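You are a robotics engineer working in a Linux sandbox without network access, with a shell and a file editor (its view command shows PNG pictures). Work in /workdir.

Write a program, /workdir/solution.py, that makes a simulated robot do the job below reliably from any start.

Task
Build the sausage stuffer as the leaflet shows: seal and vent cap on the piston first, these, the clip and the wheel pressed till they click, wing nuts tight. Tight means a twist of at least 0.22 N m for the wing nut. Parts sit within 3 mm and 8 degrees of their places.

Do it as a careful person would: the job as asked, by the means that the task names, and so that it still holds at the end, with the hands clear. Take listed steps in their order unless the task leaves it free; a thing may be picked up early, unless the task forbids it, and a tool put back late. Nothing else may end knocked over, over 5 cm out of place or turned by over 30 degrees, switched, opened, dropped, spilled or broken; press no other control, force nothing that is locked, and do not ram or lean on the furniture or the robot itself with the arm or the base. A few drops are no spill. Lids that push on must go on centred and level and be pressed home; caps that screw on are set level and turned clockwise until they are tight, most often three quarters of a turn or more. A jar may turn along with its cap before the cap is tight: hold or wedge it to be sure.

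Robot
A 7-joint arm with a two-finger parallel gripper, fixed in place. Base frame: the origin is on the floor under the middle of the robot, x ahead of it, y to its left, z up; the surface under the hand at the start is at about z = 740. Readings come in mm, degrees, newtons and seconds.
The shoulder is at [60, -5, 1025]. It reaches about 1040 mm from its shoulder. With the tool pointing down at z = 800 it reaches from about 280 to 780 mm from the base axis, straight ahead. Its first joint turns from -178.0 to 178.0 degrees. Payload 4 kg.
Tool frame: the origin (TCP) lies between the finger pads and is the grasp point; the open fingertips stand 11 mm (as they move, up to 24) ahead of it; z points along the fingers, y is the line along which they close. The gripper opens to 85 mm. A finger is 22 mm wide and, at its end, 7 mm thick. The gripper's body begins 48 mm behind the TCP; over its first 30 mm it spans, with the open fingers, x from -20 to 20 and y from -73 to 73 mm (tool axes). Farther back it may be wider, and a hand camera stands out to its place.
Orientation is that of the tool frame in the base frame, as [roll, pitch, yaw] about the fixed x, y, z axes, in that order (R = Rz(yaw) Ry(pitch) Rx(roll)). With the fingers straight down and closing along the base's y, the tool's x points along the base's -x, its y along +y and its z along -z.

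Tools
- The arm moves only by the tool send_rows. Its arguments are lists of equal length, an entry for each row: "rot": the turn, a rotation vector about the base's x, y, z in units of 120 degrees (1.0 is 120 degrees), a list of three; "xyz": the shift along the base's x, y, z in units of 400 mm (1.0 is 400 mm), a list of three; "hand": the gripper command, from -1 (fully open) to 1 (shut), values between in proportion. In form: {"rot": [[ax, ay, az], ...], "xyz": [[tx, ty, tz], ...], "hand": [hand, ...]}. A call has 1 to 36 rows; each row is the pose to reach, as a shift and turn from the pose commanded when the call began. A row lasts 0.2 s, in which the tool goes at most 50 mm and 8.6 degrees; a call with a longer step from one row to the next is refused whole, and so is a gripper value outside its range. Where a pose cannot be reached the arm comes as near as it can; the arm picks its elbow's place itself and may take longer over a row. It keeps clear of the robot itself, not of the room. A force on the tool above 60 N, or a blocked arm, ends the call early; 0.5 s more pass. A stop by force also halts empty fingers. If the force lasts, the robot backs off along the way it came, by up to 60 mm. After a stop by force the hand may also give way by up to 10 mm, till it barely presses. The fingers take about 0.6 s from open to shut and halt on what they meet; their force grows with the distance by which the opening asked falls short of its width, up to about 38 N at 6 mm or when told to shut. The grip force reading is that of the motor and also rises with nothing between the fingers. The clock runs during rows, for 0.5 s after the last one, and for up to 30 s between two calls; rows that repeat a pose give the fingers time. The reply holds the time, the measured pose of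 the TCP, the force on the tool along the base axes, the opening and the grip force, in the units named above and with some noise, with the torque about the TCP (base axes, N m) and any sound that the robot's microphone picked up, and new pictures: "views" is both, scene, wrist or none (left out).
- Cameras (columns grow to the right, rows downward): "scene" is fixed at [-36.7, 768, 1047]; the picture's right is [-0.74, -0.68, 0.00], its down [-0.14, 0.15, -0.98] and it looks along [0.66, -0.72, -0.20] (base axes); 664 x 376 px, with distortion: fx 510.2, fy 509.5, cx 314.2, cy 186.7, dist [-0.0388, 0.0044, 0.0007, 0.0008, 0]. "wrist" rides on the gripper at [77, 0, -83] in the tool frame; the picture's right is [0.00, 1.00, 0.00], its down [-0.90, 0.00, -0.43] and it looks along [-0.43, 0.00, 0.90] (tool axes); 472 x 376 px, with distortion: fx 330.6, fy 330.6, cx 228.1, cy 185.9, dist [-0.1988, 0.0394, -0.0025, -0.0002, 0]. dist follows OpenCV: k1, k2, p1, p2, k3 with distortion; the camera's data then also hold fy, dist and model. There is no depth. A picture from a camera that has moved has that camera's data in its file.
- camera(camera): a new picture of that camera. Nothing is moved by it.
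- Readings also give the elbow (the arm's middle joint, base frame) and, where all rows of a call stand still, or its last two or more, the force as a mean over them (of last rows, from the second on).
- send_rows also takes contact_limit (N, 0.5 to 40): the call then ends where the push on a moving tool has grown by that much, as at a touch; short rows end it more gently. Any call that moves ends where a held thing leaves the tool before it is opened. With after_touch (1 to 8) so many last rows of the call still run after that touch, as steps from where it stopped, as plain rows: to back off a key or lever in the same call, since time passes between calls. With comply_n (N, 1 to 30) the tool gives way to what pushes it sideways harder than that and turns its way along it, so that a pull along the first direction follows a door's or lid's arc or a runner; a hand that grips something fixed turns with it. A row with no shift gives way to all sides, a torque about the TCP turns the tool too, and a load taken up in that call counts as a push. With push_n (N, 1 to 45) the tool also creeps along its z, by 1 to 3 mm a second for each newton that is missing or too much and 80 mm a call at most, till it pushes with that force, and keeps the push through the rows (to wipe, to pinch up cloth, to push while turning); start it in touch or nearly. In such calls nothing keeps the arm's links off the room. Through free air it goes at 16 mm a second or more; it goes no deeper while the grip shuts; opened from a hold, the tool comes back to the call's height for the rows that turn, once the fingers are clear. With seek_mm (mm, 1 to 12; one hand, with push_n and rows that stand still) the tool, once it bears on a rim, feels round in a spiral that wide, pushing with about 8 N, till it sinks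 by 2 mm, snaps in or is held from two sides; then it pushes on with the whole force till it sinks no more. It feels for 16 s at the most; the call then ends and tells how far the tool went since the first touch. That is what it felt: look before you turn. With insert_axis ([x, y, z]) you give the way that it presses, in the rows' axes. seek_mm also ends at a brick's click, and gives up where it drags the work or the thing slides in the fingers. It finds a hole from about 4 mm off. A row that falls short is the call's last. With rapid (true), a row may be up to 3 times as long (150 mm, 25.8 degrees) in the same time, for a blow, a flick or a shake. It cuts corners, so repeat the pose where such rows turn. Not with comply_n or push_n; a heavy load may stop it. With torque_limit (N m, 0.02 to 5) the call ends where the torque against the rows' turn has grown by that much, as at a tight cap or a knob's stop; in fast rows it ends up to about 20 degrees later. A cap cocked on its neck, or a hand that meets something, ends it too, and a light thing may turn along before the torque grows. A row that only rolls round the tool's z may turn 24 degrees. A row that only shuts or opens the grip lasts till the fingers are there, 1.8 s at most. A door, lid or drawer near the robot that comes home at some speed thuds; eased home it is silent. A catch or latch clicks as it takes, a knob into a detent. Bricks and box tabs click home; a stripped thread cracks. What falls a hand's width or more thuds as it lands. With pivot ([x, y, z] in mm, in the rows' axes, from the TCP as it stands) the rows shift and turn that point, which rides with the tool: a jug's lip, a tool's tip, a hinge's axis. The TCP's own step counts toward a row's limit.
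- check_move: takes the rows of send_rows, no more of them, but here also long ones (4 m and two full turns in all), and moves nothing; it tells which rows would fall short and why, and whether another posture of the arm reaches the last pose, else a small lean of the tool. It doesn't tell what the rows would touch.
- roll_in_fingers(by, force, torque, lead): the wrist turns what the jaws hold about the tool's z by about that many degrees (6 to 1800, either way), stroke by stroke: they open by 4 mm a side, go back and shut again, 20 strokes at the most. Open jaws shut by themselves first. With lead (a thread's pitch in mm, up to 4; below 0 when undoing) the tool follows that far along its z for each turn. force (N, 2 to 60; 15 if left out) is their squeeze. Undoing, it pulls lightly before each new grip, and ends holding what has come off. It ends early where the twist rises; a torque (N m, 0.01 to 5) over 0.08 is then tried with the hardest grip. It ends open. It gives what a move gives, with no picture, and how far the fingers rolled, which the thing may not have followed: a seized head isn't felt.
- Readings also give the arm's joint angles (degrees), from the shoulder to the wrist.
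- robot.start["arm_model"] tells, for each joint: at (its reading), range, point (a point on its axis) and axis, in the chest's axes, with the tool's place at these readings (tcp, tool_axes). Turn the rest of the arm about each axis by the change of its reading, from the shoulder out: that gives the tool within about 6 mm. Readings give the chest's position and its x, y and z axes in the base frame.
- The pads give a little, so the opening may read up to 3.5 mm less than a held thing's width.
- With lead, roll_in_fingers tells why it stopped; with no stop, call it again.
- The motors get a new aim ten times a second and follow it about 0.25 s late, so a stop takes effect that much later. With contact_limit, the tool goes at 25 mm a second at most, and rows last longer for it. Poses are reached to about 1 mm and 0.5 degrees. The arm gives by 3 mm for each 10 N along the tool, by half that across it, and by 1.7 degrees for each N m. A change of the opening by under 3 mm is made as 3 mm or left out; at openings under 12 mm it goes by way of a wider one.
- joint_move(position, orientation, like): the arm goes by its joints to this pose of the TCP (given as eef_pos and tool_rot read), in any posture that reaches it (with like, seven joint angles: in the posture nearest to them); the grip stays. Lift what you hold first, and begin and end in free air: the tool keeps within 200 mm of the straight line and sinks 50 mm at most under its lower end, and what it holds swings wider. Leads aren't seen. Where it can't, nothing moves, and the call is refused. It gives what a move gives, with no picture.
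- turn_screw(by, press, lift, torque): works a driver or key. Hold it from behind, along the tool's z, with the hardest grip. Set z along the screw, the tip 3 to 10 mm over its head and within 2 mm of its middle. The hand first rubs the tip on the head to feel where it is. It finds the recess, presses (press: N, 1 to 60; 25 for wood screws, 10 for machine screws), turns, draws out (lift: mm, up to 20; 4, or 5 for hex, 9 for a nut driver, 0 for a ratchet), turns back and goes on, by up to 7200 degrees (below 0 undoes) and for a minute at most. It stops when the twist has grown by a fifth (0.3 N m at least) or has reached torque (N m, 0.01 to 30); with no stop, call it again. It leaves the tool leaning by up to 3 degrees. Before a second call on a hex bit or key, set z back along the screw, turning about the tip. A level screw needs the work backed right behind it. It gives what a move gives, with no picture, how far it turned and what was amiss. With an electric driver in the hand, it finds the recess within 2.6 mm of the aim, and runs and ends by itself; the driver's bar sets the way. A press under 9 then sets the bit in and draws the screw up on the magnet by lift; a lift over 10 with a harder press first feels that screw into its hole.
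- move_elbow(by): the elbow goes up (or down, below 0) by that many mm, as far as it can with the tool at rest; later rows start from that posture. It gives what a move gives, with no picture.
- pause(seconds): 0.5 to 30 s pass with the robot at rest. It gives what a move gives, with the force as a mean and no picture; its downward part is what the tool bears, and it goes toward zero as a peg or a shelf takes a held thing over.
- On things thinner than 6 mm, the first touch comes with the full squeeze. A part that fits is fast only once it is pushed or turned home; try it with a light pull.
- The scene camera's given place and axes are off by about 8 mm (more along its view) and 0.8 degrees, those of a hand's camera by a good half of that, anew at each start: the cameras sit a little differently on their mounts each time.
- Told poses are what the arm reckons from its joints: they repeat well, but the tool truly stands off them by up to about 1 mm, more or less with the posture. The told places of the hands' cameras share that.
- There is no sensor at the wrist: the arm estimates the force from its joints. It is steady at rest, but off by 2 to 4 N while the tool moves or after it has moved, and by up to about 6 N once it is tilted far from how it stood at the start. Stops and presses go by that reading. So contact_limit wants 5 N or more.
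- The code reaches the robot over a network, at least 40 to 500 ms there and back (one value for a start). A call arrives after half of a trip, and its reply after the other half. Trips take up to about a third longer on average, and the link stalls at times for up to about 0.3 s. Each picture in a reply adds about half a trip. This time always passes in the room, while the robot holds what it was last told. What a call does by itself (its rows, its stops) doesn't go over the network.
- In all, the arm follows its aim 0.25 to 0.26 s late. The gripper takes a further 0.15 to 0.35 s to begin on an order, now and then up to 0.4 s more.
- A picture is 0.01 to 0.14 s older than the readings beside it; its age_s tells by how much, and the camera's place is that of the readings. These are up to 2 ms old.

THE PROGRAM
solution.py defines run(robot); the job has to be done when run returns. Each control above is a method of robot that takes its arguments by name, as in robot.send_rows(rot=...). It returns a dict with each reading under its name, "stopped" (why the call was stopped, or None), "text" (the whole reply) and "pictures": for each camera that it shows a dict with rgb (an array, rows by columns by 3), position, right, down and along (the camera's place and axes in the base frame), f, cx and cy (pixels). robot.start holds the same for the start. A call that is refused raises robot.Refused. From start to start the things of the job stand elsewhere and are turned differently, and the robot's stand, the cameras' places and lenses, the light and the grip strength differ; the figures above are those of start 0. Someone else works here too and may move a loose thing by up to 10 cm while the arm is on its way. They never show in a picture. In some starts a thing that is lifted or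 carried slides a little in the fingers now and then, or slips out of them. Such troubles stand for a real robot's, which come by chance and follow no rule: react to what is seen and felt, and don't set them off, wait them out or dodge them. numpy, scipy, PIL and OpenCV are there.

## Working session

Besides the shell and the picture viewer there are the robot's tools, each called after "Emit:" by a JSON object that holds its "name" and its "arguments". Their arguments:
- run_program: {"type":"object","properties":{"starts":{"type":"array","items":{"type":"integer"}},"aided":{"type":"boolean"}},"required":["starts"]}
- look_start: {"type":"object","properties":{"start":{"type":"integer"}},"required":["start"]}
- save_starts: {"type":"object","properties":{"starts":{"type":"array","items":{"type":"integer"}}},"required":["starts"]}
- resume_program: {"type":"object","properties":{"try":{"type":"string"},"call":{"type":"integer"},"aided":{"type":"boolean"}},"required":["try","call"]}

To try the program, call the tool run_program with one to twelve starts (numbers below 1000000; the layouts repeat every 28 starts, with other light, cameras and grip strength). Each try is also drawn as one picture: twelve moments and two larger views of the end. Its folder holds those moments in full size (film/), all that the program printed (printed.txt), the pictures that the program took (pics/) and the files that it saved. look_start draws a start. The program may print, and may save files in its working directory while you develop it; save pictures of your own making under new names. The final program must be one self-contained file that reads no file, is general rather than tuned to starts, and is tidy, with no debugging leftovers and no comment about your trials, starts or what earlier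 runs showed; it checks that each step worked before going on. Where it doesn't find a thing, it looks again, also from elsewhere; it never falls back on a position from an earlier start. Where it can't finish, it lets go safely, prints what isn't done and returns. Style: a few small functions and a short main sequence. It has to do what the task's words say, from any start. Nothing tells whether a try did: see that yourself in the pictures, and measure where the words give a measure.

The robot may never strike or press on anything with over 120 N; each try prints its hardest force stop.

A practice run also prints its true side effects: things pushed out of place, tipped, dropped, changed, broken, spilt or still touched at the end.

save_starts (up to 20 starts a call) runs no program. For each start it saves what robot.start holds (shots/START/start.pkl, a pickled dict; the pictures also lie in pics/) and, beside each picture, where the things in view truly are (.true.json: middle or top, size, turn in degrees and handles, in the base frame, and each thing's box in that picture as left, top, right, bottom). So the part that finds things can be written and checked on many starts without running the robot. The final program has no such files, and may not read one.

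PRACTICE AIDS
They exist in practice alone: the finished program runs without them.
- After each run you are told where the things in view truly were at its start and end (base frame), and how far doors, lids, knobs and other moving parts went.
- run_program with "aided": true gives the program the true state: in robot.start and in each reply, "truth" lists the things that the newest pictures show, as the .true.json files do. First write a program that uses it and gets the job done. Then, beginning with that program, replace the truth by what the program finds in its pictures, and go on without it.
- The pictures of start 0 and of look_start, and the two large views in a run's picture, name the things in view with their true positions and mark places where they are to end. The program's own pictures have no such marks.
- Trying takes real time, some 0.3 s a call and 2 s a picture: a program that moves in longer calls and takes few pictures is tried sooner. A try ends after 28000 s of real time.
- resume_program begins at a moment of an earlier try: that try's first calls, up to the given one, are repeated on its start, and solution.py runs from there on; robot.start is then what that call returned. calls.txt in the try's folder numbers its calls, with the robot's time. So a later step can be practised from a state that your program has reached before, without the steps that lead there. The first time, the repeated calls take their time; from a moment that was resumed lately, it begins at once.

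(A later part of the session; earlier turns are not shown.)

```bash
cd /workdir/runs && awk '/===== fit the vent/{f=1} f' 027_start12/log.txt | sed 's/  */ /g' | cut -c1-170 | grep -v "locate\|hollow" | head -75
```

```text
 111 201 ===== fit the vent cap cpu 33
 111 201 mount vent cap 0
 111 201 fit vent cap
 111 201 fetch vent cap
 111 201 find piston
 129 232 align piston d (0.0 -0.2 0.0 0.0 0.0 0.5) m 0.71 [703.4 114.0 740.0 | 0.0 0.0 6.7] est-true (-0.6 0.0 0.0) yaw 7/-131 tilt 0
 129 232 align piston d (0.0 0.0 0.0 0.0 0.0 0.5) m 0.72 [703.4 114.0 740.0 | 0.0 0.0 -130.8] est-true (-0.6 0.0 0.0) yaw -131/-131 tilt 0
 129 232 find vent cap
 144 268 align vent cap d (-0.0 -0.2 0.0 -0.0 -0.0 -0.6) m 0.65 [417.0 11.7 746.3 | -128.5 -90.0 0.0] est-true (0.0 0.0 0.3) yaw -129/-128 tilt 88
 144 268 shelve piston 
 144 268 pick piston grip(12)
 144 268 take piston grip(12)
 151 282 align piston d (0.0 -0.2 0.0 0.0 0.0 -0.0) m 0.74 [703.4 113.9 740.0 | 0.0 0.0 -130.8] est-true (-0.6 -0.1 0.0) yaw -131/-131 tilt 0
 156 290 set_down [678.0 108.0 740.0 | 0.0 0.0 165.0]
 159 298 lower 17
 160 301 . [675.3 109.8 890.0 | -179.9 -15.4 -30.0] F (-1.6 0.5 2.5) Tz -0.04 gap 11.9 
 161 302 release
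 163 305 find piston
 180 333 align piston d (-0.1 -0.0 0.0 0.0 0.0 7.8) m 0.72 [677.9 108.1 740.0 | 0.0 0.0 1.4] est-true (-0.1 0.1 0.0) yaw 1/165 tilt 0
 180 333 align piston d (-0.0 0.0 0.0 0.0 0.0 0.4) m 0.73 [677.9 108.1 740.0 | 0.0 0.0 163.8] est-true (-0.1 0.1 0.0) yaw 164/165 tilt 0
 180 333 find vent cap
 197 372 align vent cap d (-0.1 -0.0 0.0 -0.0 -0.0 -1.1) m 0.69 [417.1 11.9 746.3 | -129.7 -90.0 0.0] est-true (0.2 0.1 0.3) yaw -130/-128 tilt 88
 197 372 pick vent cap grip(13)
 197 372 take vent cap grip(13)
 206 392 align vent cap d (0.3 0.5 0.0 0.0 0.0 0.3) m 0.60 [417.5 12.5 746.3 | -129.4 -90.0 0.0] est-true (0.5 0.6 0.3) yaw -129/-128 tilt 88
 209 397 insert vent cap [19.4 0.0 20.0 | 0.0 0.0 0.0]
 217 412 align vent cap d (-0.1 0.1 -0.3 -0.2 -0.8 0.0) m 0.46 [659.5 114.1 784.3 | 0.1 0.8 163.8] est-true (-0.6 0.2 0.3) yaw 164/162 tilt 2
 217 412 SIGHT vent cap px 1.0 old est-true (-0.4 0.1 0.6) yaw 164/162 tilt 2 fit est-true (-0.6 0.2 0.3) yaw 164/162 tilt 2
 217 412 align piston d (-0.2 0.1 0.0 0.0 0.0 0.1) m 0.72 [677.7 108.2 740.0 | 0.0 0.0 163.9] est-true (-0.3 0.2 0.0) yaw 164/165 tilt 0
 219 414 align vent cap d (11.5 -3.4 5.1 -1.6 -5.3 -0.0) m 0.35 [670.4 110.2 777.9 | -0.4 5.6 163.7] est-true (9.6 -2.7 16.9) yaw 164/156 tilt 0
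 219 414 TROUBLE the vent cap has shifted in the fingers
 219 414 recover
 219 414 set_down [417.5 12.5 746.3 | -129.4 -90.0 0.0]
 220 414 . [639.1 118.6 802.8 | -179.5 -47.9 -16.6] F (-2.5 1.3 0.6) Tz -0.05 gap 5.0 stopped in row 1: the held thing left the tool; th 
 220 414 TROUBLE it slipped out of the fingers
 220 414 recover
 221 416 mount vent cap 2
 221 416 find piston
 238 447 align piston d (-0.2 0.1 0.0 0.0 0.0 2.0) m 0.71 [678.1 108.2 740.0 | 0.0 0.0 1.6] est-true (0.1 0.2 0.0) yaw 2/165 tilt 0
 238 447 align piston d (-0.0 -0.0 0.0 0.0 0.0 -0.0) m 0.72 [678.1 108.2 740.0 | 0.0 0.0 166.6] est-true (0.1 0.2 0.0) yaw 167/165 tilt 0
 238 447 fit vent cap
 238 447 fetch vent cap
 238 447 find piston
 255 478 align piston d (-0.2 -0.4 0.0 0.0 0.0 -0.7) m 0.70 [678.0 108.1 740.0 | 0.0 0.0 -1.2] est-true (0.0 0.1 0.0) yaw -1/165 tilt 0
 255 478 align piston d (0.0 -0.0 0.0 0.0 0.0 -0.4) m 0.70 [678.1 108.1 740.0 | 0.0 0.0 166.4] est-true (0.1 0.1 0.0) yaw 166/165 tilt 0
 255 478 find vent cap
 264 492 sweep -0.7109
 291 520 TROUBLE the vent cap is nowhere to be seen
 291 520 recover
 291 520 mount vent cap 3
 291 520 find piston
 306 560 align piston d (-0.3 -0.0 0.0 0.0 0.0 -0.4) m 0.71 [678.2 108.0 740.0 | 0.0 0.0 -1.5] est-true (0.2 0.0 0.0) yaw -1/165 tilt 0
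 306 560 align piston d (-0.0 -0.0 0.0 0.0 0.0 -0.4) m 0.71 [678.2 108.0 740.0 | 0.0 0.0 166.2] est-true (0.2 0.0 0.0) yaw 166/165 tilt 0
 306 560 fit vent cap
 306 560 fetch vent cap
 306 560 find piston
 323 590 align piston d (-0.0 -0.1 0.0 0.0 0.0 0.0) m 0.71 [678.0 108.0 740.0 | 0.0 0.0 -0.6] est-true (-0.0 0.0 0.0) yaw -1/165 tilt 0
 323 590 align piston d (-0.0 0.0 0.0 0.0 0.0 -0.1) m 0.71 [678.0 108.0 740.0 | 0.0 0.0 164.3] est-true (-0.0 0.0 0.0) yaw 164/165 tilt 0
 323 590 find vent cap
 323 590 sweep -3.051
 354 630 TROUBLE the vent cap is nowhere to be seen
 354 630 recover
 354 630 mount vent cap 4
 354 630 find piston
 369 671 align piston d (-0.5 -0.3 0.0 0.0 0.0 4.8) m 0.69 [677.9 107.9 740.0 | 0.0 0.0 6.7] est-true (-0.1 -0.1 0.0) yaw 7/165 tilt 0
 369 671 align piston d (-0.0 -0.0 0.0 0.0 0.0 0.4) m 0.68 [677.9 107.9 740.0 | 0.0 0.0 163.0] est-true (-0.1 -0.1 0.0) yaw 163/165 tilt 0
 369 671 fit vent cap
 369 671 fetch vent cap
 369 671 find piston
 386 702 align piston d (-0.3 0.2 0.0 0.0 0.0 -5.8) m 0.69 [678.1 108.2 740.0 | 0.0 0.0 -7.2] est-true (0.1 0.2 0.0) yaw -7/165 tilt 0
 386 702 align piston d (0.0 0.0 0.0 0.0 0.0 0.4) m 0.70 [678.1 108.2 740.0 | 0.0 0.0 167.2] est-true (0.1 0.2 0.0) yaw 167/165 tilt 0
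 386 702 find vent cap
 386 702 sweep -0.5044
 417 746 TROUBLE the vent cap is nowhere to be seen
 417 746 ===== get clear cpu 101
```

```bash
cd /workdir/runs && awk '/===== fit the seal/{f=1} /===== fit the vent/{f=0} f' 027_start10/log.txt | sed 's/  */ /g' | cut -c1-150 | grep -v "locate\|hollow" | sed -n 10,75p; grep -B14 -A12 "TROUBLE the fingers missed" 027_start10/log.txt | sed 's/  */ /g' | cut -c1-150;  grep -B6 -m1 "TROUBLE" 027_start14/log.txt 027_start16/log.txt| sed 's/  */ /g' | cut -c1-250
```

```text
 69 137 take seal grip(5)
 75 146 align seal d (0.2 -0.0 0.0 0.0 0.0 0.4) m 0.78 [576.1 511.8 740.0 | 0.0 0.0 2.1] est-true (1.1 -0.2 -0.2) yaw 2/-41 tilt 0
 78 152 insert seal [0.0 0.0 9.0 | 0.0 0.0 105.0]
 85 164 align seal d (0.4 -0.6 0.7 -0.6 -1.6 -0.3) m 0.73 [715.4 69.7 920.4 | 0.4 -1.5 -28.7] est-true (0.3 -0.3 -0.8) yaw -29/-72 tilt 1
 85 164 SIGHT seal px 2.5 old est-true (0.0 0.3 -1.5) yaw -28/-72 tilt 1 fit est-true (0.3 -0.3 -0.8) yaw -29/-72 tilt 1
 85 164 align piston d (0.7 0.7 0.0 0.0 0.0 0.0) m 0.56 [715.1 71.5 740.0 | 0.0 0.0 -133.4] est-true (1.1 0.5 0.0) yaw -133/-134 tilt 0
 87 165 align seal d (0.3 -0.6 1.1 -1.0 -0.1 -0.2) m 0.60 [715.1 71.5 774.1 | -0.9 -0.8 -28.4] est-true (1.1 -0.4 -0.2) yaw -28/-72 tilt 2
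 87 165 SIGHT seal px 2.4 old est-true (0.8 0.1 -1.2) yaw -28/-72 tilt 2 fit est-true (1.1 -0.4 -0.2) yaw -28/-72 tilt 2
 87 165 align piston d (-0.3 -0.6 0.0 0.0 0.0 -0.0) m 0.67 [714.8 71.0 740.0 | 0.0 0.0 -133.4] est-true (0.8 -0.0 0.0) yaw -133/-134 tilt 0
 90 168 lower 21.5
 91 171 . [696.4 98.7 783.5 | -179.5 -49.8 16.3] F (-1.2 2.7 7.4) Tz -0.52 gap 6.0 
 91 171 bear 3 (1.5 1.5 3.0)
 94 174 release
 96 177 confirm seal [0.0 0.0 9.0 | 0.0 0.0 105.0]
 97 177 align seal d (0.2 0.2 -6.7 0.0 0.1 -0.4) m 0.82 [715.0 71.2 750.8 | -0.0 0.1 -28.8] est-true (0.0 -0.8 0.6) yaw -29/-72 tilt 0
 97 177 -> 1
 97 177 tamp seal
 102 184 align piston d (0.1 -0.1 0.0 0.0 0.0 0.0) m 0.66 [714.9 70.9 740.0 | 0.0 0.0 -133.4] est-true (0.9 -0.1 0.0) yaw -133/-134 tilt 0
 104 186 lower 13
 105 188 . [705.9 68.1 779.4 | -179.9 -56.0 16.7] F (1.0 2.0 2.1) Tz -0.29 gap 61.5 stopped in row 7: the force on the tool changed by 
 105 188 bear 34 (1.9 0.0 0.7)
 106 189 . [706.4 68.3 779.1 | -179.9 -56.3 16.7] F (-1.6 0.8 7.3) Tz -0.36 gap 61.5 
 107 190 . [706.6 68.3 778.9 | -179.9 -56.6 16.7] F (-2.7 -0.8 12.0) Tz -0.20 gap 62.1 
 108 192 . [707.7 69.6 775.4 | -179.6 -56.9 16.3] F (-0.6 0.0 14.9) Tz -0.10 gap 71.7 
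 109 193 . [707.2 67.7 776.8 | -178.7 -57.1 15.7] F (-0.1 -0.2 18.6) Tz -0.25 gap 63.6 
 110 194 . [707.3 67.8 776.5 | -178.5 -57.8 15.5] F (-1.1 -1.2 22.7) Tz -0.28 gap 63.6 
 111 196 . [707.8 68.0 776.3 | -177.4 -58.0 14.8] F (-3.0 -0.2 27.8) Tz -0.31 gap 63.6 
 112 197 . [708.0 68.2 776.0 | -177.1 -58.3 14.5] F (-3.8 -1.2 32.9) Tz -0.27 gap 63.6 
 113 198 . [708.1 68.4 775.9 | -177.0 -58.5 14.3] F (-2.7 -0.9 33.6) Tz -0.31 gap 63.6 
 114 199 . [698.5 67.6 786.8 | 177.2 -53.3 19.0] F (0.4 3.0 0.8) Tz -0.57 gap 60.9 stopped in row 2: the held thing left the tool; th 
 115 200 TROUBLE it has not clicked
 115 200 recover
 117 203 mount seal 1
 117 203 find piston
 134 231 align piston d (0.1 0.0 0.0 0.0 0.0 0.2) m 0.71 [707.8 73.9 740.0 | 0.0 0.0 3.4] est-true (0.8 -0.1 0.0) yaw 3/-135 tilt 0
 134 231 align piston d (0.0 0.0 0.0 0.0 0.0 -0.2) m 0.72 [707.8 73.9 740.0 | 0.0 0.0 -134.8] est-true (0.8 -0.1 0.0) yaw -135/-135 tilt 0
 134 231 confirm seal [0.0 0.0 9.0 | 0.0 0.0 105.0]
 135 231 align seal d (-0.0 -0.1 -7.4 0.0 -0.2 0.1) m 0.74 [707.8 73.8 750.1 | 0.1 -0.2 -29.8] est-true (0.8 -0.2 -0.1) yaw -30/-76 tilt 0
 135 231 -> 1
 135 231 tamp seal
 141 243 align piston d (-0.1 -0.1 0.0 0.0 0.0 -0.0) m 0.65 [707.8 73.8 740.0 | 0.0 0.0 -134.9] est-true (0.8 -0.2 0.0) yaw -135/-135 tilt 0
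 144 246 lower 13
 145 248 . [700.0 69.1 779.3 | -179.8 -56.5 30.3] F (1.0 1.5 1.3) Tz -0.18 gap 61.2 stopped in row 8: the force on the tool changed by 
 145 248 bear 34 (1.5 3.6 -0.2)
 146 249 . [700.4 69.2 779.1 | -179.8 -56.7 30.5] F (0.3 1.3 5.8) Tz -0.17 gap 61.5 
 147 250 . [700.7 69.3 778.7 | -179.8 -57.1 30.5] F (-1.7 2.3 11.5) Tz -0.18 gap 62.1 
 148 251 . [701.1 69.1 778.5 | -179.9 -57.5 30.6] F (-2.6 2.8 16.0) Tz -0.28 gap 62.4 
 149 252 . [701.2 69.2 778.2 | 179.9 -57.8 30.8] F (-3.1 1.5 20.7) Tz -0.30 gap 62.4 
 150 254 . [701.1 68.8 777.2 | -179.8 -58.1 30.6] F (-4.2 1.2 25.7) Tz -0.33 gap 62.7 snap 
 151 254 . [696.0 67.0 794.3 | -179.8 -54.2 30.0] F (0.5 0.2 1.2) Tz -0.29 gap 59.1 stopped in row 2: the held thing left the tool; th 
 568 988 turn -180 20
 569 992 . [650.1 181.7 923.9 | -179.9 0.1 126.2] F (1.0 -0.3 1.6) Tz -0.25 gap 45.6 
 571 994 turn 180 8
 572 1000 . [651.5 169.5 923.6 | 179.5 -1.0 -54.3] F (0.7 -13.2 3.9) Tz -0.08 gap 15.6 
 573 1003 turn -180 20
 574 1007 . [649.2 181.4 922.5 | 179.8 -0.2 126.3] F (0.8 0.6 1.9) Tz -0.20 gap 45.6 
 578 1011 turn 180 8
 579 1018 . [651.5 168.8 926.3 | 179.4 -0.8 -54.0] F (-1.7 -14.8 5.4) Tz 0.01 gap 15.3 
 580 1020 turn -180 20
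 581 1024 . [649.3 182.0 922.9 | 179.8 0.1 126.5] F (0.1 0.1 1.4) Tz 0.02 gap 46.5 
 583 1027 turn 180 8
 584 1035 . [653.9 166.5 929.5 | 179.5 -1.2 -54.3] F (0.6 -18.0 11.2) Tz -0.17 gap 14.7 
 585 1038 turn -180 20
 586 1041 . [648.3 181.0 923.1 | -179.7 0.0 126.4] F (-2.7 -1.2 1.1) Tz -0.04 gap 46.5 
 590 1046 TROUBLE the fingers missed it
 590 1046 recover
 593 1050 mount wing nut0 1
 593 1050 find stand
 598 1058 locate stand 0.50+0.27 0.38 0.38 NOT FOUND
 601 1061 locate stand 0.49+0.26 0.38 0.38 NOT FOUND
 601 1061 sweep -3.898
 628 1090 locate wheel 0.86+0.68 0.37 0.26 [778.0 -6.6 740.0 | 0.0 0.0 -5.2] 
 628 1090 locate wing nut1 0.71+0.69 0.71+0.60 0.71+0.59 0.71+0.69 0.71+0.59 0.71+0.58 0.52+0.28 0.52+0.29 0.49+0.24 [507.0 205.5 740.0 | 0.0 0.0 121.
 631 1097 locate stand 0.50+0.27 0.50+0.60 0.38 0.38 [646.3 229.1 740.0 | 0.0 0.0 -86.7] est-true (0.0 -0.4 1.6) yaw -87/-87 tilt 0
 631 1097 confirm wing nut0 [62.0 0.0 156.0 | 0.0 0.0 30.0]
 632 1097 align wing nut0 d (0.0 0.1 0.4 -0.0 0.1 -0.6) m 0.54 [649.9 167.3 896.4 | -0.1 0.0 -57.3] est-true (0.9 -0.7 -1.2) yaw -57/-71 tilt 0
 632 1097 -> 1
027_start14/log.txt- 229 442 ===== fit the barrel cpu 41
027_start14/log.txt- 229 442 mount barrel 0
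027_start14/log.txt- 229 442 fit barrel
027_start14/log.txt- 229 442 fetch barrel
027_start14/log.txt- 229 442 find barrel
027_start14/log.txt- 233 450 locate barrel 0.75+0.62 0.75+0.57 0.75+0.55 0.75+0.54 0.75+0.51 0.75+0.44 0.75+0.44 0.75+0.47 0.75+0.56 0.75+0.54 0.75+0.55 0.75+0.53 0.53+0.45 0.53+0.42 0.39 [591.5 659.1 740.0 | 0.0 0.0 160.6] est-true (0.3 0.3 0.5) yaw
027_start14/log.txt: 234 454 TROUBLE there is no room to look
--
027_start16/log.txt- 270 520 ===== fit the barrel cpu 50
027_start16/log.txt- 270 520 mount barrel 0
027_start16/log.txt- 270 520 fit barrel
027_start16/log.txt- 270 520 fetch barrel
027_start16/log.txt- 270 520 find barrel
027_start16/log.txt- 274 527 locate barrel 0.74+0.62 0.74+0.58 0.74+0.60 0.74+0.55 0.74+0.54 0.74+0.44 0.74+0.53 0.74+0.46 0.74+0.34 0.74+0.46 0.74+0.54 0.74+0.59 0.50+0.38 0.40 [726.4 540.5 740.0 | 0.0 0.0 -33.7] est-true (-0.7 -0.1 0.5) yaw -34/-34
027_start16/log.txt: 275 531 TROUBLE there is no room to look
```

```bash
cd /workdir/runs && awk '/===== fit the wing nut/{f=1} f' 027_start10/log.txt | sed 's/  */ /g' | cut -c1-150 | grep -v "turn " | head -52; grep -h "gap 1[4-6]" 027_start*/log.txt | grep -E " 92[0-9]\.[0-9] \|" | sed -E 's/.*F \((.*)\) Tz.*/\1/' | awk '{f=sqrt($1*$1+$2*$2); h[int(f/2)]++} END{for(k=0;k<12;k++) print 2*k, h[k]}' | tr '\n' ';'
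```

```text
 484 785 ===== fit the wing nut cpu 66
 484 785 mount wing nut0 0
 484 785 fit wing nut0
 484 785 fetch wing nut0
 484 785 find wing nut0
 490 796 locate wing nut0 0.70+0.68 0.70+0.70 0.16 0.12 [567.4 404.7 740.0 | 0.0 0.0 -144.0] est-true (0.4 -0.3 -0.5) yaw -144/36 tilt 0
 490 796 pick wing nut0 grip(15)
 490 796 take wing nut0 grip(15)
 496 806 align wing nut0 d (-0.2 -0.1 0.0 0.0 0.0 -0.9) m 0.62 [567.2 404.6 740.0 | 0.0 0.0 -144.9] est-true (0.2 -0.4 -0.5) yaw -145/36 tilt 0
 499 811 insert wing nut0 [62.0 0.0 156.0 | 0.0 0.0 30.0]
 504 822 align wing nut0 d (0.0 1.0 1.4 0.9 -0.1 0.1) m 0.52 [648.9 182.5 923.1 | 0.5 0.3 -53.5] est-true (-0.1 0.5 0.6) yaw -53/127 tilt 1
 504 822 SIGHT wing nut0 px 1.8 old est-true (-0.2 -0.4 -0.9) yaw -54/127 tilt 1 fit est-true (-0.1 0.5 0.6) yaw -53/127 tilt 1
 504 822 align stand d (0.4 0.1 0.0 0.0 0.0 -0.1) m 0.54 [642.6 243.3 740.0 | 0.0 0.0 -83.5] est-true (0.3 0.3 1.6) yaw -83/-84 tilt 0
 506 824 lower 31
 507 826 . [649.9 181.6 933.1 | -180.0 0.1 126.4] F (0.7 -0.1 2.0) Tz -0.08 gap 15.9 stopped in row 11: the force on the tool changed b 
 507 826 bear 4 (0.9 0.2 1.7)
 508 828 . [649.8 181.6 933.0 | 179.9 0.1 126.4] F (0.1 -0.1 4.5) Tz -0.07 gap 15.9 
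 508 828 feel
 509 845 . [648.9 178.2 929.0 | -180.0 0.0 125.4] F (0.4 -1.1 9.4) Tz -0.19 gap 16.5 : [0.1, -3.2, -0.2] chest posi
 509 845 bear 4 (0.9 0.2 1.7)
 510 846 . [648.8 178.2 929.0 | 179.9 0.0 125.5] F (3.4 2.2 4.7) Tz -0.18 gap 16.5 
 510 846 bear 1 (0.9 0.2 1.7)
 511 847 . [648.8 178.2 929.0 | -180.0 -0.1 125.5] F (1.6 1.7 3.6) Tz -0.15 gap 16.5 
 511 847 release
 513 850 confirm wing nut0 [62.0 0.0 156.0 | 0.0 0.0 30.0]
 514 850 align wing nut0 d (-0.2 -0.7 5.4 -0.0 0.1 5.9) m 0.28 [649.4 181.0 901.4 | -0.0 0.0 -47.6] est-true (0.4 3.0 -2.1) yaw -48/126 tilt 0
 519 860 align wing nut0 d (0.1 0.0 0.3 -0.0 0.0 1.2) m 0.43 [649.6 181.8 896.3 | -0.0 0.0 -52.3] est-true (0.6 3.8 -7.2) yaw -52/126 tilt 0
 519 860 -> 1
 519 860 tighten wing nut0
 524 872 . [649.5 181.8 922.9 | 179.9 0.0 126.5] F (-0.8 0.6 1.9) Tz -0.11 gap 46.5 
 527 880 . [650.7 176.6 922.4 | 179.9 -0.4 -53.8] F (1.5 -5.4 2.3) Tz 0.02 gap 16.8 
 529 886 . [649.5 181.5 922.3 | -179.8 -0.1 126.2] F (0.9 0.8 3.0) Tz -0.07 gap 45.6 
 534 897 . [651.3 176.0 921.9 | 179.8 -0.2 -54.4] F (3.0 -7.3 2.2) Tz -0.01 gap 16.8 
 536 903 . [650.1 181.6 922.6 | -179.8 0.1 126.2] F (0.9 2.1 0.6) Tz -0.10 gap 45.6 
 539 911 . [650.2 175.0 922.5 | 179.4 -0.3 -54.5] F (-0.8 -9.1 2.6) Tz -0.02 gap 16.8 
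 541 917 . [649.8 182.2 923.0 | 179.9 0.0 126.2] F (1.2 0.3 2.0) Tz -0.11 gap 45.6 
 545 926 . [651.3 174.8 922.0 | 179.7 -0.7 -54.1] F (1.9 -9.0 1.2) Tz -0.15 gap 16.8 
 547 932 . [650.0 181.9 923.2 | -179.9 -0.2 126.4] F (0.5 -0.4 2.0) Tz -0.10 gap 45.6 
 550 940 . [651.2 173.4 922.1 | 179.4 -0.6 -54.4] F (1.3 -10.0 1.5) Tz -0.03 gap 16.8 
 552 946 . [649.7 182.6 923.1 | 179.9 0.1 126.4] F (1.7 1.1 -1.0) Tz -0.10 gap 45.6 
 555 954 . [651.7 173.2 922.5 | 179.7 -0.5 -54.1] F (2.4 -9.1 1.2) Tz -0.05 gap 16.8 
 557 960 . [649.3 181.9 922.7 | 179.8 0.2 126.3] F (0.1 0.2 3.5) Tz -0.07 gap 45.6 
 562 971 . [651.5 172.7 923.5 | 178.9 -0.6 -54.3] F (-0.2 -10.6 5.4) Tz -0.17 gap 15.9 
 564 977 . [649.6 182.0 922.5 | 179.5 -0.1 126.1] F (-0.2 2.0 1.0) Tz -0.18 gap 45.9 
 567 986 . [652.2 170.4 923.7 | 179.6 -0.9 -54.3] F (0.0 -11.9 4.6) Tz -0.18 gap 15.6 
 569 992 . [650.1 181.7 923.9 | -179.9 0.1 126.2] F (1.0 -0.3 1.6) Tz -0.25 gap 45.6 
 572 1000 . [651.5 169.5 923.6 | 179.5 -1.0 -54.3] F (0.7 -13.2 3.9) Tz -0.08 gap 15.6 
 574 1007 . [649.2 181.4 922.5 | 179.8 -0.2 126.3] F (0.8 0.6 1.9) Tz -0.20 gap 45.6 
 579 1018 . [651.5 168.8 926.3 | 179.4 -0.8 -54.0] F (-1.7 -14.8 5.4) Tz 0.01 gap 15.3 
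 581 1024 . [649.3 182.0 922.9 | 179.8 0.1 126.5] F (0.1 0.1 1.4) Tz 0.02 gap 46.5 
 584 1035 . [653.9 166.5 929.5 | 179.5 -1.2 -54.3] F (0.6 -18.0 11.2) Tz -0.17 gap 14.7 
 586 1041 . [648.3 181.0 923.1 | -179.7 0.0 126.4] F (-2.7 -1.2 1.1) Tz -0.04 gap 46.5 
0 106;2 126;4 29;6 3;8 3;10 3;12 1;14 1;16 ;18 1;20 ;22 ;
```

```bash
cd /workdir; wc -l src/*.py; cat src/a_geometry.py src/b_robot.py src/c_parts.py
```

```text
  148 src/a_geometry.py
  178 src/b_robot.py
  126 src/c_parts.py
  157 src/d_vision.py
   61 src/e_search.py
   99 src/f_plan.py
  132 src/g_scene.py
  238 src/h_fitter.py
   26 src/i_main.py
 1165 total
"""Builds the sausage stuffer: finds each part with the hand camera, carries it to its seat and checks it."""
from dataclasses import dataclass, field
from functools import cache, cached_property, partial
from itertools import islice, pairwise, product

import cv2
import numpy as np
from numpy.linalg import inv, norm
from scipy.spatial.transform import Rotation


class Trouble(Exception):
    """A step did not work out."""


# ---------------------------------------------------------------- poses (4 x 4; mm and degrees)

def frame(at=(0, 0, 0), rpy=(0, 0, 0)):
    pose = np.eye(4)
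    pose[:3, :3], pose[:3, 3] = Rotation.from_euler('xyz', rpy, degrees=True).as_matrix(), at
    return pose


def twist(step):
    """The pose of a shift (first three numbers) and a rotation vector (last three)."""
    pose = np.eye(4)
    pose[:3, :3], pose[:3, 3] = Rotation.from_rotvec(step[3:], degrees=True).as_matrix(), step[:3]
    return pose


def change(old, new):
    """The shift and rotation vector, in base axes, that lead from one pose to another."""
    turn = Rotation.from_matrix(new[:3, :3] @ old[:3, :3].T).as_rotvec(degrees=True)
    return np.r_[new[:3, 3] - old[:3, 3], turn]


def moved(pose, step):
    """The pose shifted, and turned about its own origin, in base axes."""
    new = twist(step) @ pose
    new[:3, 3] = pose[:3, 3] + step[:3]
    return new


def put(pose, points):
    return np.asarray(points) @ pose[:3, :3].T + pose[:3, 3]


def up(pose, height):
    return frame((0, 0, height)) @ pose


def spin(angle):
    return frame(rpy=(0, 0, angle))


def hand(yaw, tilt):
    """The fingers point down, tilted toward the heading yaw; the camera is on that side."""
    return frame(rpy=(180, -tilt, yaw))


def heading(x, y, *_):
    return np.degrees(np.arctan2(y, x))


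def grid(*axes):
    return np.stack(np.meshgrid(*axes, indexing='ij'), -1)


# ---------------------------------------------------------------- shapes

def lathe(profile, at=(0, 0), sides=24, arc=(0, 360)):
    a = np.radians(np.linspace(*arc, sides + 1))
    return np.array([np.c_[at[0] + r * np.cos(a), at[1] + r * np.sin(a), 0 * a + z] for r, z in profile])


def tube(inner, outer, z0, z1, **more):
    return lathe([(inner, z0), (outer, z0), (outer, z1), (inner, z1), (inner, z0)], **more)


def prism(corners, z0, z1):
    rim = np.array([*corners, corners[0]], float)
    hub = 0 * rim + rim[:-1].mean(0)
    return np.array([np.c_[xy, 0 * xy[:, 0] + z] for xy, z in ((hub, z0), (rim, z0), (rim, z1), (hub, z1))])


def box(x0, x1, y0, y1, z0, z1, r=0):
    (x0, x1), (y0, y1) = sorted((x0, x1)), sorted((y0, y1))
    centres = (x1 - r, y1 - r), (x0 + r, y1 - r), (x0 + r, y0 + r), (x1 - r, y0 + r)
    return prism([(x + r * np.cos(a), y + r * np.sin(a)) for k, (x, y) in enumerate(centres)
                  for a in (k + np.linspace(0, 1, 5 if r else 1)) * np.pi / 2], z0, z1)


def turned(solid, rpy, at=(0, 0, 0)):
    return put(frame(at, rpy), solid)


class Mesh:
    """Solids made of four-sided faces, which can tell their visible edges and what they hide."""

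    def __init__(self, *solids, clear=False):
        self.solids, self.clear = solids, clear
        quads, edges, sides = [], [], []
        for solid in solids:
            q = np.stack([solid[:-1, :-1], solid[:-1, 1:], solid[1:, 1:], solid[1:, :-1]], 2)
            index = sum(map(len, quads)) + np.arange(q[..., 0, 0].size).reshape(q.shape[:2])
            quads.append(q.reshape(-1, 4, 3))
            edges += [q[:, :, :2].reshape(-1, 2, 3), q[:, :, ::3].reshape(-1, 2, 3)]
            sides += [np.c_[index.ravel(), np.roll(index, 1, axis).ravel()] for axis in (0, 1)]
        self.quads, self.edges, self.sides = np.vstack(quads), np.vstack(edges), np.vstack(sides)
        self.corners = self.quads.reshape(-1, 3)
        self.bounds = grid(*zip(self.corners.min(0), self.corners.max(0))).reshape(-1, 3)
        normals = np.cross(self.quads[:, 2] - self.quads[:, 0], self.quads[:, 3] - self.quads[:, 1])
        self.normals = normals / norm(normals, axis=1, keepdims=True)
        self.lengths = norm(self.edges[:, 1] - self.edges[:, 0], axis=1)
        self.sharp = self.normals[self.sides].prod(1).sum(1) < 0.8

    @cache
    def surface(self, spacing):
        points = []
        for a, b, c, d in self.quads:
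            spans = max(norm(b - a), norm(c - d)), max(norm(d - a), norm(c - b))
            s, t = grid(*(np.linspace(0, 1, int(span / spacing) + 2) for span in spans)).reshape(-1, 2, 1).swapaxes(0, 1)
            points.append((1 - t) * (a + s * (b - a)) + t * (d + s * (c - d)))
        return np.vstack(points)

    def facing(self, eye):
        return ((eye - self.quads[:, 0]) * self.normals).sum(1) > 0

    def outline(self, eye, spacing):
        """Points along the silhouette and the sharp edges that face the eye, and the edges' directions."""
        front = self.facing(eye)[self.sides]
        shown = np.flatnonzero((front[:, 0] != front[:, 1]) | self.sharp & (front.any(1) | self.clear))
        ends = np.cumsum(self.lengths[shown])
        marks = np.arange(spacing / 2, ends[-1], spacing)
        which = np.searchsorted(ends, marks)
        a, b = self.edges[shown[which]].swapaxes(0, 1)
        along = (b - a) / norm(b - a, axis=1, keepdims=True)
        return b - along * (ends[which] - marks)[:, None], along

    def hides(self, eye, points):
        front = self.facing(eye) & (not self.clear)
        rays, normals, points = self.quads[front] - eye, self.normals[front], points - eye
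        behind = points @ normals.T < (normals * rays[:, 0]).sum(1) - 0.4
        for k in range(4):
            behind &= points @ np.cross(rays[:, k], rays[:, k - 1]).T >= -1e-3
        return behind.any(1)


# ---------------------------------------------------------------- the robot

TABLE = 740
CRUISE = TABLE + 205                     # the hand and its load travel above this height
SHOULDER = np.array([60, 0, 1025])
UPPER_ARM, FOREARM, WRIST = 420.8, 314.4, 309.6
LENS, LENS_AXIS = np.array([77, 0, -83]), np.array([-0.43, 0, 0.903])
OPEN = 85


def fingertip(gap):
    """How far the fingertips stand ahead of the TCP at that opening."""
    return np.sqrt(57.15 ** 2 - (gap / 2 - 6.2) ** 2) - 33.15


@cache
def gripper(gap, whole=True):
    """The hand in the tool frame; if not whole, only what the hand camera sees of it."""
    z, y = fingertip(gap), gap / 2
    outlines = [(11.3, [(y, z), (y, z - 38), (y + 7, z - 38), (y + 7, z)]),
                (11.3, [(y + 7, z - 1), (y + 7, z - 38), (y + 15, z - 34), (y + 13, z - 12)]),
                (14, [(y + 15, z - 33), (y + 4, z - 42), (y + 22, z - 58), (y + 32, z - 49)]),
                (20, [(y + 10, z - 37), (y + 1, z - 42), (8, -74), (19, -82), (y + 14, z - 47)]),
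                (14, [(y + 32, z - 49), (y + 20, z - 52), (30, -90), (68, -92)])]
    fingers = [turned(prism(outline, -half, half), (90, 0, yaw)) for half, outline in outlines for yaw in (90, -90)]
    body = [box(-20, 20, -45, 45, -100, -50), box(-40, 40, -40, 40, -145, -100), box(-62, -28, -15, 15, -120, -82),
            box(35, 98, -16, 16, -125, -80), box(-46, 46, -46, 46, -355, -145), box(40, 80, -47, 47, -170, -135)]
    return Mesh(*fingers, *body * whole)


def wrist(pose):
    return put(pose, (0, 0, -WRIST)) - SHOULDER


def joints(pose, like=np.zeros(7)):
    """The joint angles that reach the pose with the elbow up and the wrist as near to the given angles as can be."""
    x, y, z = wrist(pose)
    span = np.clip(norm((x, y, z)), UPPER_ARM - FOREARM + 1, UPPER_ARM + FOREARM - 1)
    bend = np.degrees(np.arccos((span ** 2 - UPPER_ARM ** 2 - FOREARM ** 2) / (2 * UPPER_ARM * FOREARM)))
    lift = np.degrees(np.arccos((span ** 2 + UPPER_ARM ** 2 - FOREARM ** 2) / (2 * span * UPPER_ARM)))
    swing, lean = heading(x, y), heading(z, np.hypot(x, y)) - lift
    rest = frame(rpy=(0, lean + bend, swing)).T @ pose
    tilt = heading(rest[2, 2], norm(rest[:2, 2]))
    ways = [np.array([swing, lean, 0, bend, -heading(*side * rest[:, 2]), side * tilt, heading(*side * rest[2, :2])]) for side in (1, -1)]
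    return min(ways, key=lambda q: norm((q - like)[4:] * (1.5, 0, 1)))


def posture(q):
    """The pose of the tool at these joint angles."""
    upper = frame(SHOULDER, (0, q[1], q[0])) @ frame((0, 0, UPPER_ARM), (0, 0, -q[2]))
    lower = frame(rpy=(0, q[3], 0)) @ frame((0, 0, FOREARM), (0, 0, -q[4]))
    return upper @ lower @ frame(rpy=(0, q[5], 0)) @ frame((0, 0, WRIST), (0, 0, 180 - q[6]))


def strain(pose, above):
    """How near the arm gets to its limits on the way down to the pose; 1 or more is out of reach."""
    top = joints(above)
    return (abs(np.array([top, joints(pose, top)])[:, 3:] - (81, 0, 0, 0)) / (59, 150, 110, 160)).max()


def cruising(pose, load=None):
    """The pose raised until the hand and its load (points in the tool frame) are above all parts."""
    points = gripper(0).corners if load is None else np.vstack([gripper(0).corners, load])
    return up(pose, max(0, CRUISE - put(pose, points)[:, 2].min()))


def drawn_in(pose):
    """The pose drawn toward the robot as far as the arm's length demands."""
    x, y, z = wrist(pose)
    excess = max(0, 1 - np.sqrt(722 ** 2 - z ** 2) / np.hypot(x, y))
    return frame((-x * excess, -y * excess, 0)) @ pose


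class Arm:
    """Moves the robot; all steps are reckoned from the measured pose."""

    def __init__(self, robot):
        self.robot, self.opening, self.clicks = robot, OPEN, 0
        self.load = None                 # the points of the held part, in the tool frame
        self.note(robot.start)

    def note(self, reply):
        """Takes in the robot's reply and tells why the call was stopped, if it was."""
        self.reply, self.pose, self.gap = reply, frame(reply['eef_pos'], reply['tool_rot']), reply['finger_gap']
        self.angles, self.force = np.array(reply['joint angles']), np.array(reply.get('mean force', reply['contact_force']))
        self.torque = reply['ft_torque'][2]
        self.clicks += any(sound in reply.get('heard', '') for sound in ('snap', 'click'))
        if 'left the tool' not in (reply['stopped'] or ''):
            return reply['stopped']
        if self.load is not None:
            self.load = None
            raise Trouble('it slipped out of the fingers')

    def picture(self):
        return self.robot.camera(camera='wrist')['pictures']['wrist']

    def rows(self, steps, **options):
        steps = np.array(steps, float)
        return self.note(self.robot.send_rows(xyz=(steps[:, :3] / 400).tolist(), rot=(steps[:, 3:] / 120).tolist(),
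                                              hand=[1 - 2 * self.opening / OPEN] * len(steps), **options))

    def shift(self, step, pace=40, sweep=6, **options):
        """Goes straight by that step, at most pace mm and sweep degrees a row; tells why it stopped early, if so."""
        count = int(max(norm(step[:3]) / pace, norm(step[3:]) / sweep)) + 1
        for done in range(0, count, 34):
            marks = np.arange(1, min(34, count - done) + 1)
            if self.rows(np.outer([*marks, marks[-1]], step) / count, **options):
                return self.reply['stopped']

    def move(self, pose, within=3, **options):
        for _ in range(3):
            if self.shift(change(self.pose, pose), **options):
                raise Trouble('the hand met something')
            if norm(change(self.pose, pose)) < within:
                return
        if norm(change(self.pose, pose)) > 5:
            raise Trouble('a pose was out of reach')

    def hop(self, pose, like):
        angles = Rotation.from_matrix(pose[:3, :3]).as_euler('xyz', degrees=True)
        try:
            reply = self.robot.joint_move(position=pose[:3, 3].tolist(), orientation=angles.tolist(), like=like.tolist())
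        except self.robot.Refused:
            return self.move(pose)
        if self.note(reply):
            raise Trouble('the arm met something')

    def rise(self):
        """Goes straight up until the hand and its load are above all parts."""
        top = drawn_in(cruising(self.pose, self.load))
        if top[2, 3] > self.pose[2, 3] + 2:
            self.move(top)

    def travel(self, pose):
        """Goes straight up, across by the joints, and straight down to the pose."""
        self.rise()
        end = drawn_in(cruising(pose, self.load))
        now, then = self.angles, joints(end)
        hops = int(np.max(np.abs(then - now) / (45, 35, 60, 45, 50, 40, 170))) + 1
        for q in np.linspace(now, then, hops + 1)[1:-1]:
            self.hop(drawn_in(cruising(posture(q), self.load)), q)
        self.hop(end, then)
        self.move(pose)

    def grip(self, opening):
        opening = np.clip(opening, 0, OPEN)
        if opening != self.opening:
            self.opening = opening
            self.rows(np.zeros((3, 6)))

    def lower(self, depth):
        """Goes down slowly by that depth, or until it touches something."""
        self.shift((0, 0, -depth, 0, 0, 0), pace=2, contact_limit=6)

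    def bear(self, force, free):
        """Pushes straight down with that force, or until something clicks; free is the reading in free air."""
        clicks = self.clicks
        for _ in range(14):
            excess = self.force - free - (0, 0, force)
            if self.clicks > clicks or abs(excess[2]) < 1.5:
                break
            step = np.clip(excess * (0.2, 0.2, 0.6), (-1, -1, -4), (1, 1, 6))
            self.rows([[*step, 0, 0, 0]] * 3)

    def feel(self):
        """Feels round for the hole, bearing on its rim, and pushes in."""
        self.rows(np.zeros((3, 6)), push_n=8, seek_mm=4, insert_axis=[0, 0, -1])

    def wring(self, torque):
        """Turns clockwise in small steps until the twist reads that much at rest; tells whether it came to that."""
        for _ in range(15):
            self.rows([[0, 0, 0, 0, 0, -2.5]] * 3)
            if self.torque > torque:
                return True

    def turn(self, angle, sweep, **options):
        """Turns clockwise about the vertical, at most sweep degrees a row; tells why it stopped early, if so."""
        return self.shift((0, 0, 0, 0, 0, -angle), sweep=sweep, **options)
# ---------------------------------------------------------------- the kit

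@dataclass(eq=False)
class Grip:
    pose: np.ndarray                     # of the tool, in the part's frame
    width: float
    cost: float


def grips(width, spot, depth, yaws, tilts, rest=np.eye(4)):
    """Grips on a resting part whose pads reach down to the spot (turned by the yaw) and bear on depth mm above it."""
    pad = grid(np.arange(-11, 12), [0], fingertip(width) - np.arange(38)).reshape(-1, 3)
    found = []
    for yaw, tilt in product(yaws, tilts):
        points = put(hand(0, tilt), pad)
        low = points[:, 2].min()
        x, y, _ = points[points[:, 2] < low + depth].mean(0)
        pose = inv(rest) @ spin(yaw) @ frame(np.subtract(spot, (x, y, low))) @ hand(0, tilt)
        found.append(Grip(pose, width, abs(tilt - tilts[0]) / 40))
    return found


@dataclass(eq=False)
class Part:
    name: str
    mesh: Mesh
    colour: tuple
    grips: list                          # grips that can seat it
    spares: list = ()                    # further grips, good for moving it on the table
    tamps: list = ()                     # for a part that clicks: ways to press on it with the fingertips
    rest: np.ndarray = field(default_factory=frame)      # its pose when it lies at the table's origin
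    marks: list = ()                     # details that tell which way a round part faces
    ways: list = (0,)                    # the turns about the vertical in which it can go on its seat
    host: 'Part' = None
    seat: np.ndarray = None              # its place in the host's frame
    hovers: tuple = ()                   # the heights above its seat at which it is lined up
    jam: float = 0                       # if it stops higher above its seat than this, it has not gone in
    short: float = 0                     # how far above its seat the fingers have to let go of it
    feels: bool = False                  # whether the grip on it is firm enough to feel for the seat
    push: float = 0                      # the force with which the grip presses it home


# Colours are ranges of redness, blueness and brightness, as logarithms relative to the table's.
GREEN = (-0.08, 0.08), (-0.09, 0.08), (-1.3, 0.6)
RED = (0.25, 3), (-0.2, 0.5), (-3, 0.6)
ORANGE = (0.35, 1.2), (-1.5, -0.2), (-1.3, 0.5)
BLUE = (-1, 0.05), (0.25, 1.2), (-1.5, 0.5)
WHITE = (0.07, 0.27), (0.03, 0.25), (0, 1.5)
BLACK = (0.04, 0.3), (0.04, 0.3), (-2.5, 0)
STEEL = (0.06, 0.27), (0.04, 0.27), (-1.5, 1.5)
GLASS = (0.04, 0.17), (0.04, 0.17), (-0.7, 0.3)

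ROUND = range(0, 360, 15)
LEANING = 0, 20, 40
CAP_REST, NOZZLE_REST = frame((8, 0, 6.3), (0, -90, 0)), frame((0, 0, 15.7), (8, 0, 0))
WING = (7, 2), (13.4, 5.1), (17.9, 14.8), (16.4, 18.9), (10.9, 18.5), (7, 10.7)
STUB = tube(0, 2.8, 19.1, 27, at=(19.4, 0))[:4]
THIMBLE = lathe([(0, 10), (3.2, 10), (3.2, 0), (6.3, 0), (6.3, 15), (5.3, 16), (0, 16)])
OUTLET = turned(tube(7, 10.7, 39, 49.7), (90, 0, 0), (0, 0, 18))

STAND = Part(
    'stand', Mesh(box(-84.1, 84.1, -69.7, 51.1, 2.3, 13.1, 13), tube(40, 44.2, 13.1, 23, sides=40, arc=(-71, 251)),
                  box(-10.1, 10.1, -69.7, -56.2, 13.1, 22.3),
                  *(solid for s in (1, -1) for solid in (
                      box(s * 16.8, s * 21.9, -63.5, -47.6, 13.1, 49.3), box(s * 12.8, s * 16.8, -50.3, -47.6, 13.1, 44.3),
                      box(s * 10.4, s * 16.8, -63.5, -56.2, 13.1, 44.3),
                      lathe([(0, 13.1), (7, 13.1), (7, 141.6), (3.8, 141.6), (3.8, 169), (0, 169)], (s * 62, 0))))),
    RED, grips(44, (-55.5, 0, 22), 26, [90], (25, 35, 15, 45)))
PISTON = Part(
    'piston', Mesh(lathe([(0, 0), (35.3, 0), (35.3, 8.4), (27.9, 8.4), (27.9, 19.1), (0, 19.1)], sides=48), STUB,
                   lathe([(0, 19.1), (5.8, 19.1), (5.8, 152.3), (4.1, 152.3), (4.1, 164), (0, 164)])),
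    WHITE, grips(11.6, (0, 0, 124), 28, ROUND, (15, 0, 30, 45)), marks=[Mesh(STUB), Mesh(turned(THIMBLE, (0, 0, 0), (19.4, 0, 21)))],
    host=STAND, seat=frame((0, 0, 19)), hovers=(122,), jam=12, feels=True, push=15)
SEAL = Part(
    'seal', Mesh(tube(29.9, 35.3, 0, 9.5, sides=48)),
    ORANGE, [grip for y in (32.5, -32.5) for grip in grips(5.4, (0, y, 3), 6.5, ROUND, [50])],
    spares=grips(5.4, (0, 32.5, 2), 7.5, ROUND, LEANING), tamps=grips(61, (0, 0, 9.5), 1, ROUND, (56, 62)), ways=ROUND,
    host=PISTON, seat=frame((0, 0, 9)), hovers=(170, 25), jam=14, short=8.5)
CAP = Part(
    'vent cap', Mesh(THIMBLE),
    BLUE, grips(12.6, (-4, 0, 1.2), 8, [0], [55], CAP_REST) + grips(12.6, (4.5, 0, 1.2), 8, [180], [-42], CAP_REST),
    spares=grips(12.6, (0, 0, 1.5), 9, (0, 180), LEANING, CAP_REST) + grips(16, (0, 0, 1.5), 9, (90, 270), LEANING, CAP_REST),
    tamps=grips(0, (-2.5, 0, 16), 1, (165, 180, 195), (60, 65)), rest=CAP_REST, ways=range(-30, 31, 15),
    host=PISTON, seat=frame((19.4, 0, 20)), hovers=(24, 13), jam=5.8, short=4)
BARREL = Part(
    'barrel', Mesh(lathe([(0, 0), (38.8, 0), (38.8, 115), (35.8, 115), (35.8, 5), (0, 5)], sides=48), OUTLET, clear=True),
    GLASS, grips(78, (0, 0, 87), 28, ROUND, (0, 15, 30, 45)), marks=[Mesh(OUTLET)],
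    host=STAND, seat=frame((0, 0, 14)), hovers=(50,), jam=6, feels=True, push=8)
NOZZLE = Part(
    'nozzle', Mesh(turned(box(-15.7, 15.7, -15.5, 15.5, -1.9, 1.9), (90, 0, 0)),
                   turned(lathe([(0, 1.9), (9.6, 1.9), (6.7, 70), (0, 70)]), (90, 0, 0))),
    WHITE, grips(17.6, (-29, 0, 3), 14, [90], (25, 35, 45), NOZZLE_REST),
    spares=grips(17.6, (-29, 0, 3), 14, [90], (10, -10), NOZZLE_REST) + grips(17.6, (29, 0, 3), 14, [270], LEANING, NOZZLE_REST),
    rest=NOZZLE_REST, host=STAND, seat=frame((0, -53.3, 31.5)), hovers=(46,), jam=8, push=8)
CLIP = Part(
    'clip', Mesh(box(-25.5, 25.5, -7.8, 7.8, 12, 16.2), *(box(s * 23, s * 25.5, -7.8, 7.8, 0, 12) for s in (1, -1))),
    BLACK, grips(51.5, (0, 0, 2), 14, (90, 270), (35, 45)),
    spares=grips(15.6, (0, 0, 3), 13, (0, 180), LEANING) + grips(51.5, (0, 0, 2), 14, (90, 270), (0, 15)),
    tamps=grips(0, (0, 0, 16.2), 1, (90, 270), (35, 45)), ways=(0, 180),
    host=STAND, seat=frame((0, -55.5, 39)), hovers=(25,), jam=6.5, push=33)
CROSSHEAD = Part(
    'crosshead', Mesh(box(-76, 76, -13.8, 13.8, 0, 14, 9), tube(7.2, 12.9, 14, 22),
                      *(tube(4.5, 4.51, 14, 14.01, at=(x, 0), sides=16) for x in (62, -62))),
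    RED, grips(27.6, (0, 0, 3), 11, (0, 180), (0, 15, 30)), spares=grips(27.6, (0, 0, 3), 11, (0, 180), [45]), ways=(0, 180),
    host=STAND, seat=frame((0, 0, 142)), hovers=(52,), jam=7, feels=True, push=8)
NUTS = [Part(
    'wing nut', Mesh(lathe([(4, 0), (7.7, 0), (7.2, 10.7), (4, 10.7), (4, 0)]),
                     *(turned(prism(WING, -1.6, 1.6), (90, 0, yaw)) for yaw in (0, 180))),
    STEEL, grips(15.2, (0, 0, 2), 9, (0, 180), [0]),
    spares=grips(15.2, (0, 0, 2), 9, (0, 180), (20, 40)) + grips(35.8, (0, 0, 4), 14, (90, 270), LEANING), ways=ROUND,
    host=STAND, seat=frame((x, 0, 156)), hovers=(26,), jam=10.5, feels=True, push=4) for x in (62, -62)]
WHEEL = Part(
    'wheel', Mesh(tube(0, 12, 0, 13.5)[:4], lathe([(0, 13.5), (29, 13.5), (29, 22.5), (0, 25)], sides=12)),
    BLACK, grips(56, (0, 0, 10), 12, range(15, 360, 30), (0, 15, 30)), spares=grips(56, (0, 0, 10), 12, range(15, 360, 30), [45]),
    tamps=grips(0, (0, 0, 25), 1, ROUND, (0, 15, 30)), ways=ROUND[::2],
    host=STAND, seat=frame((0, 0, 171)), hovers=(24,), jam=6.5, feels=True, push=28)
KIT = [STAND, SEAL, CAP, BARREL, NOZZLE, CLIP, PISTON, CROSSHEAD, *NUTS, WHEEL]


@cache
def joined(part, fitted):
    """The part's mesh with those of the fitted parts that sit on it."""
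    riders = [put(rider.seat, solid) for rider in fitted if rider.host is part for solid in joined(rider, fitted).solids]
    return Mesh(*part.mesh.solids, *riders) if riders else part.mesh
```

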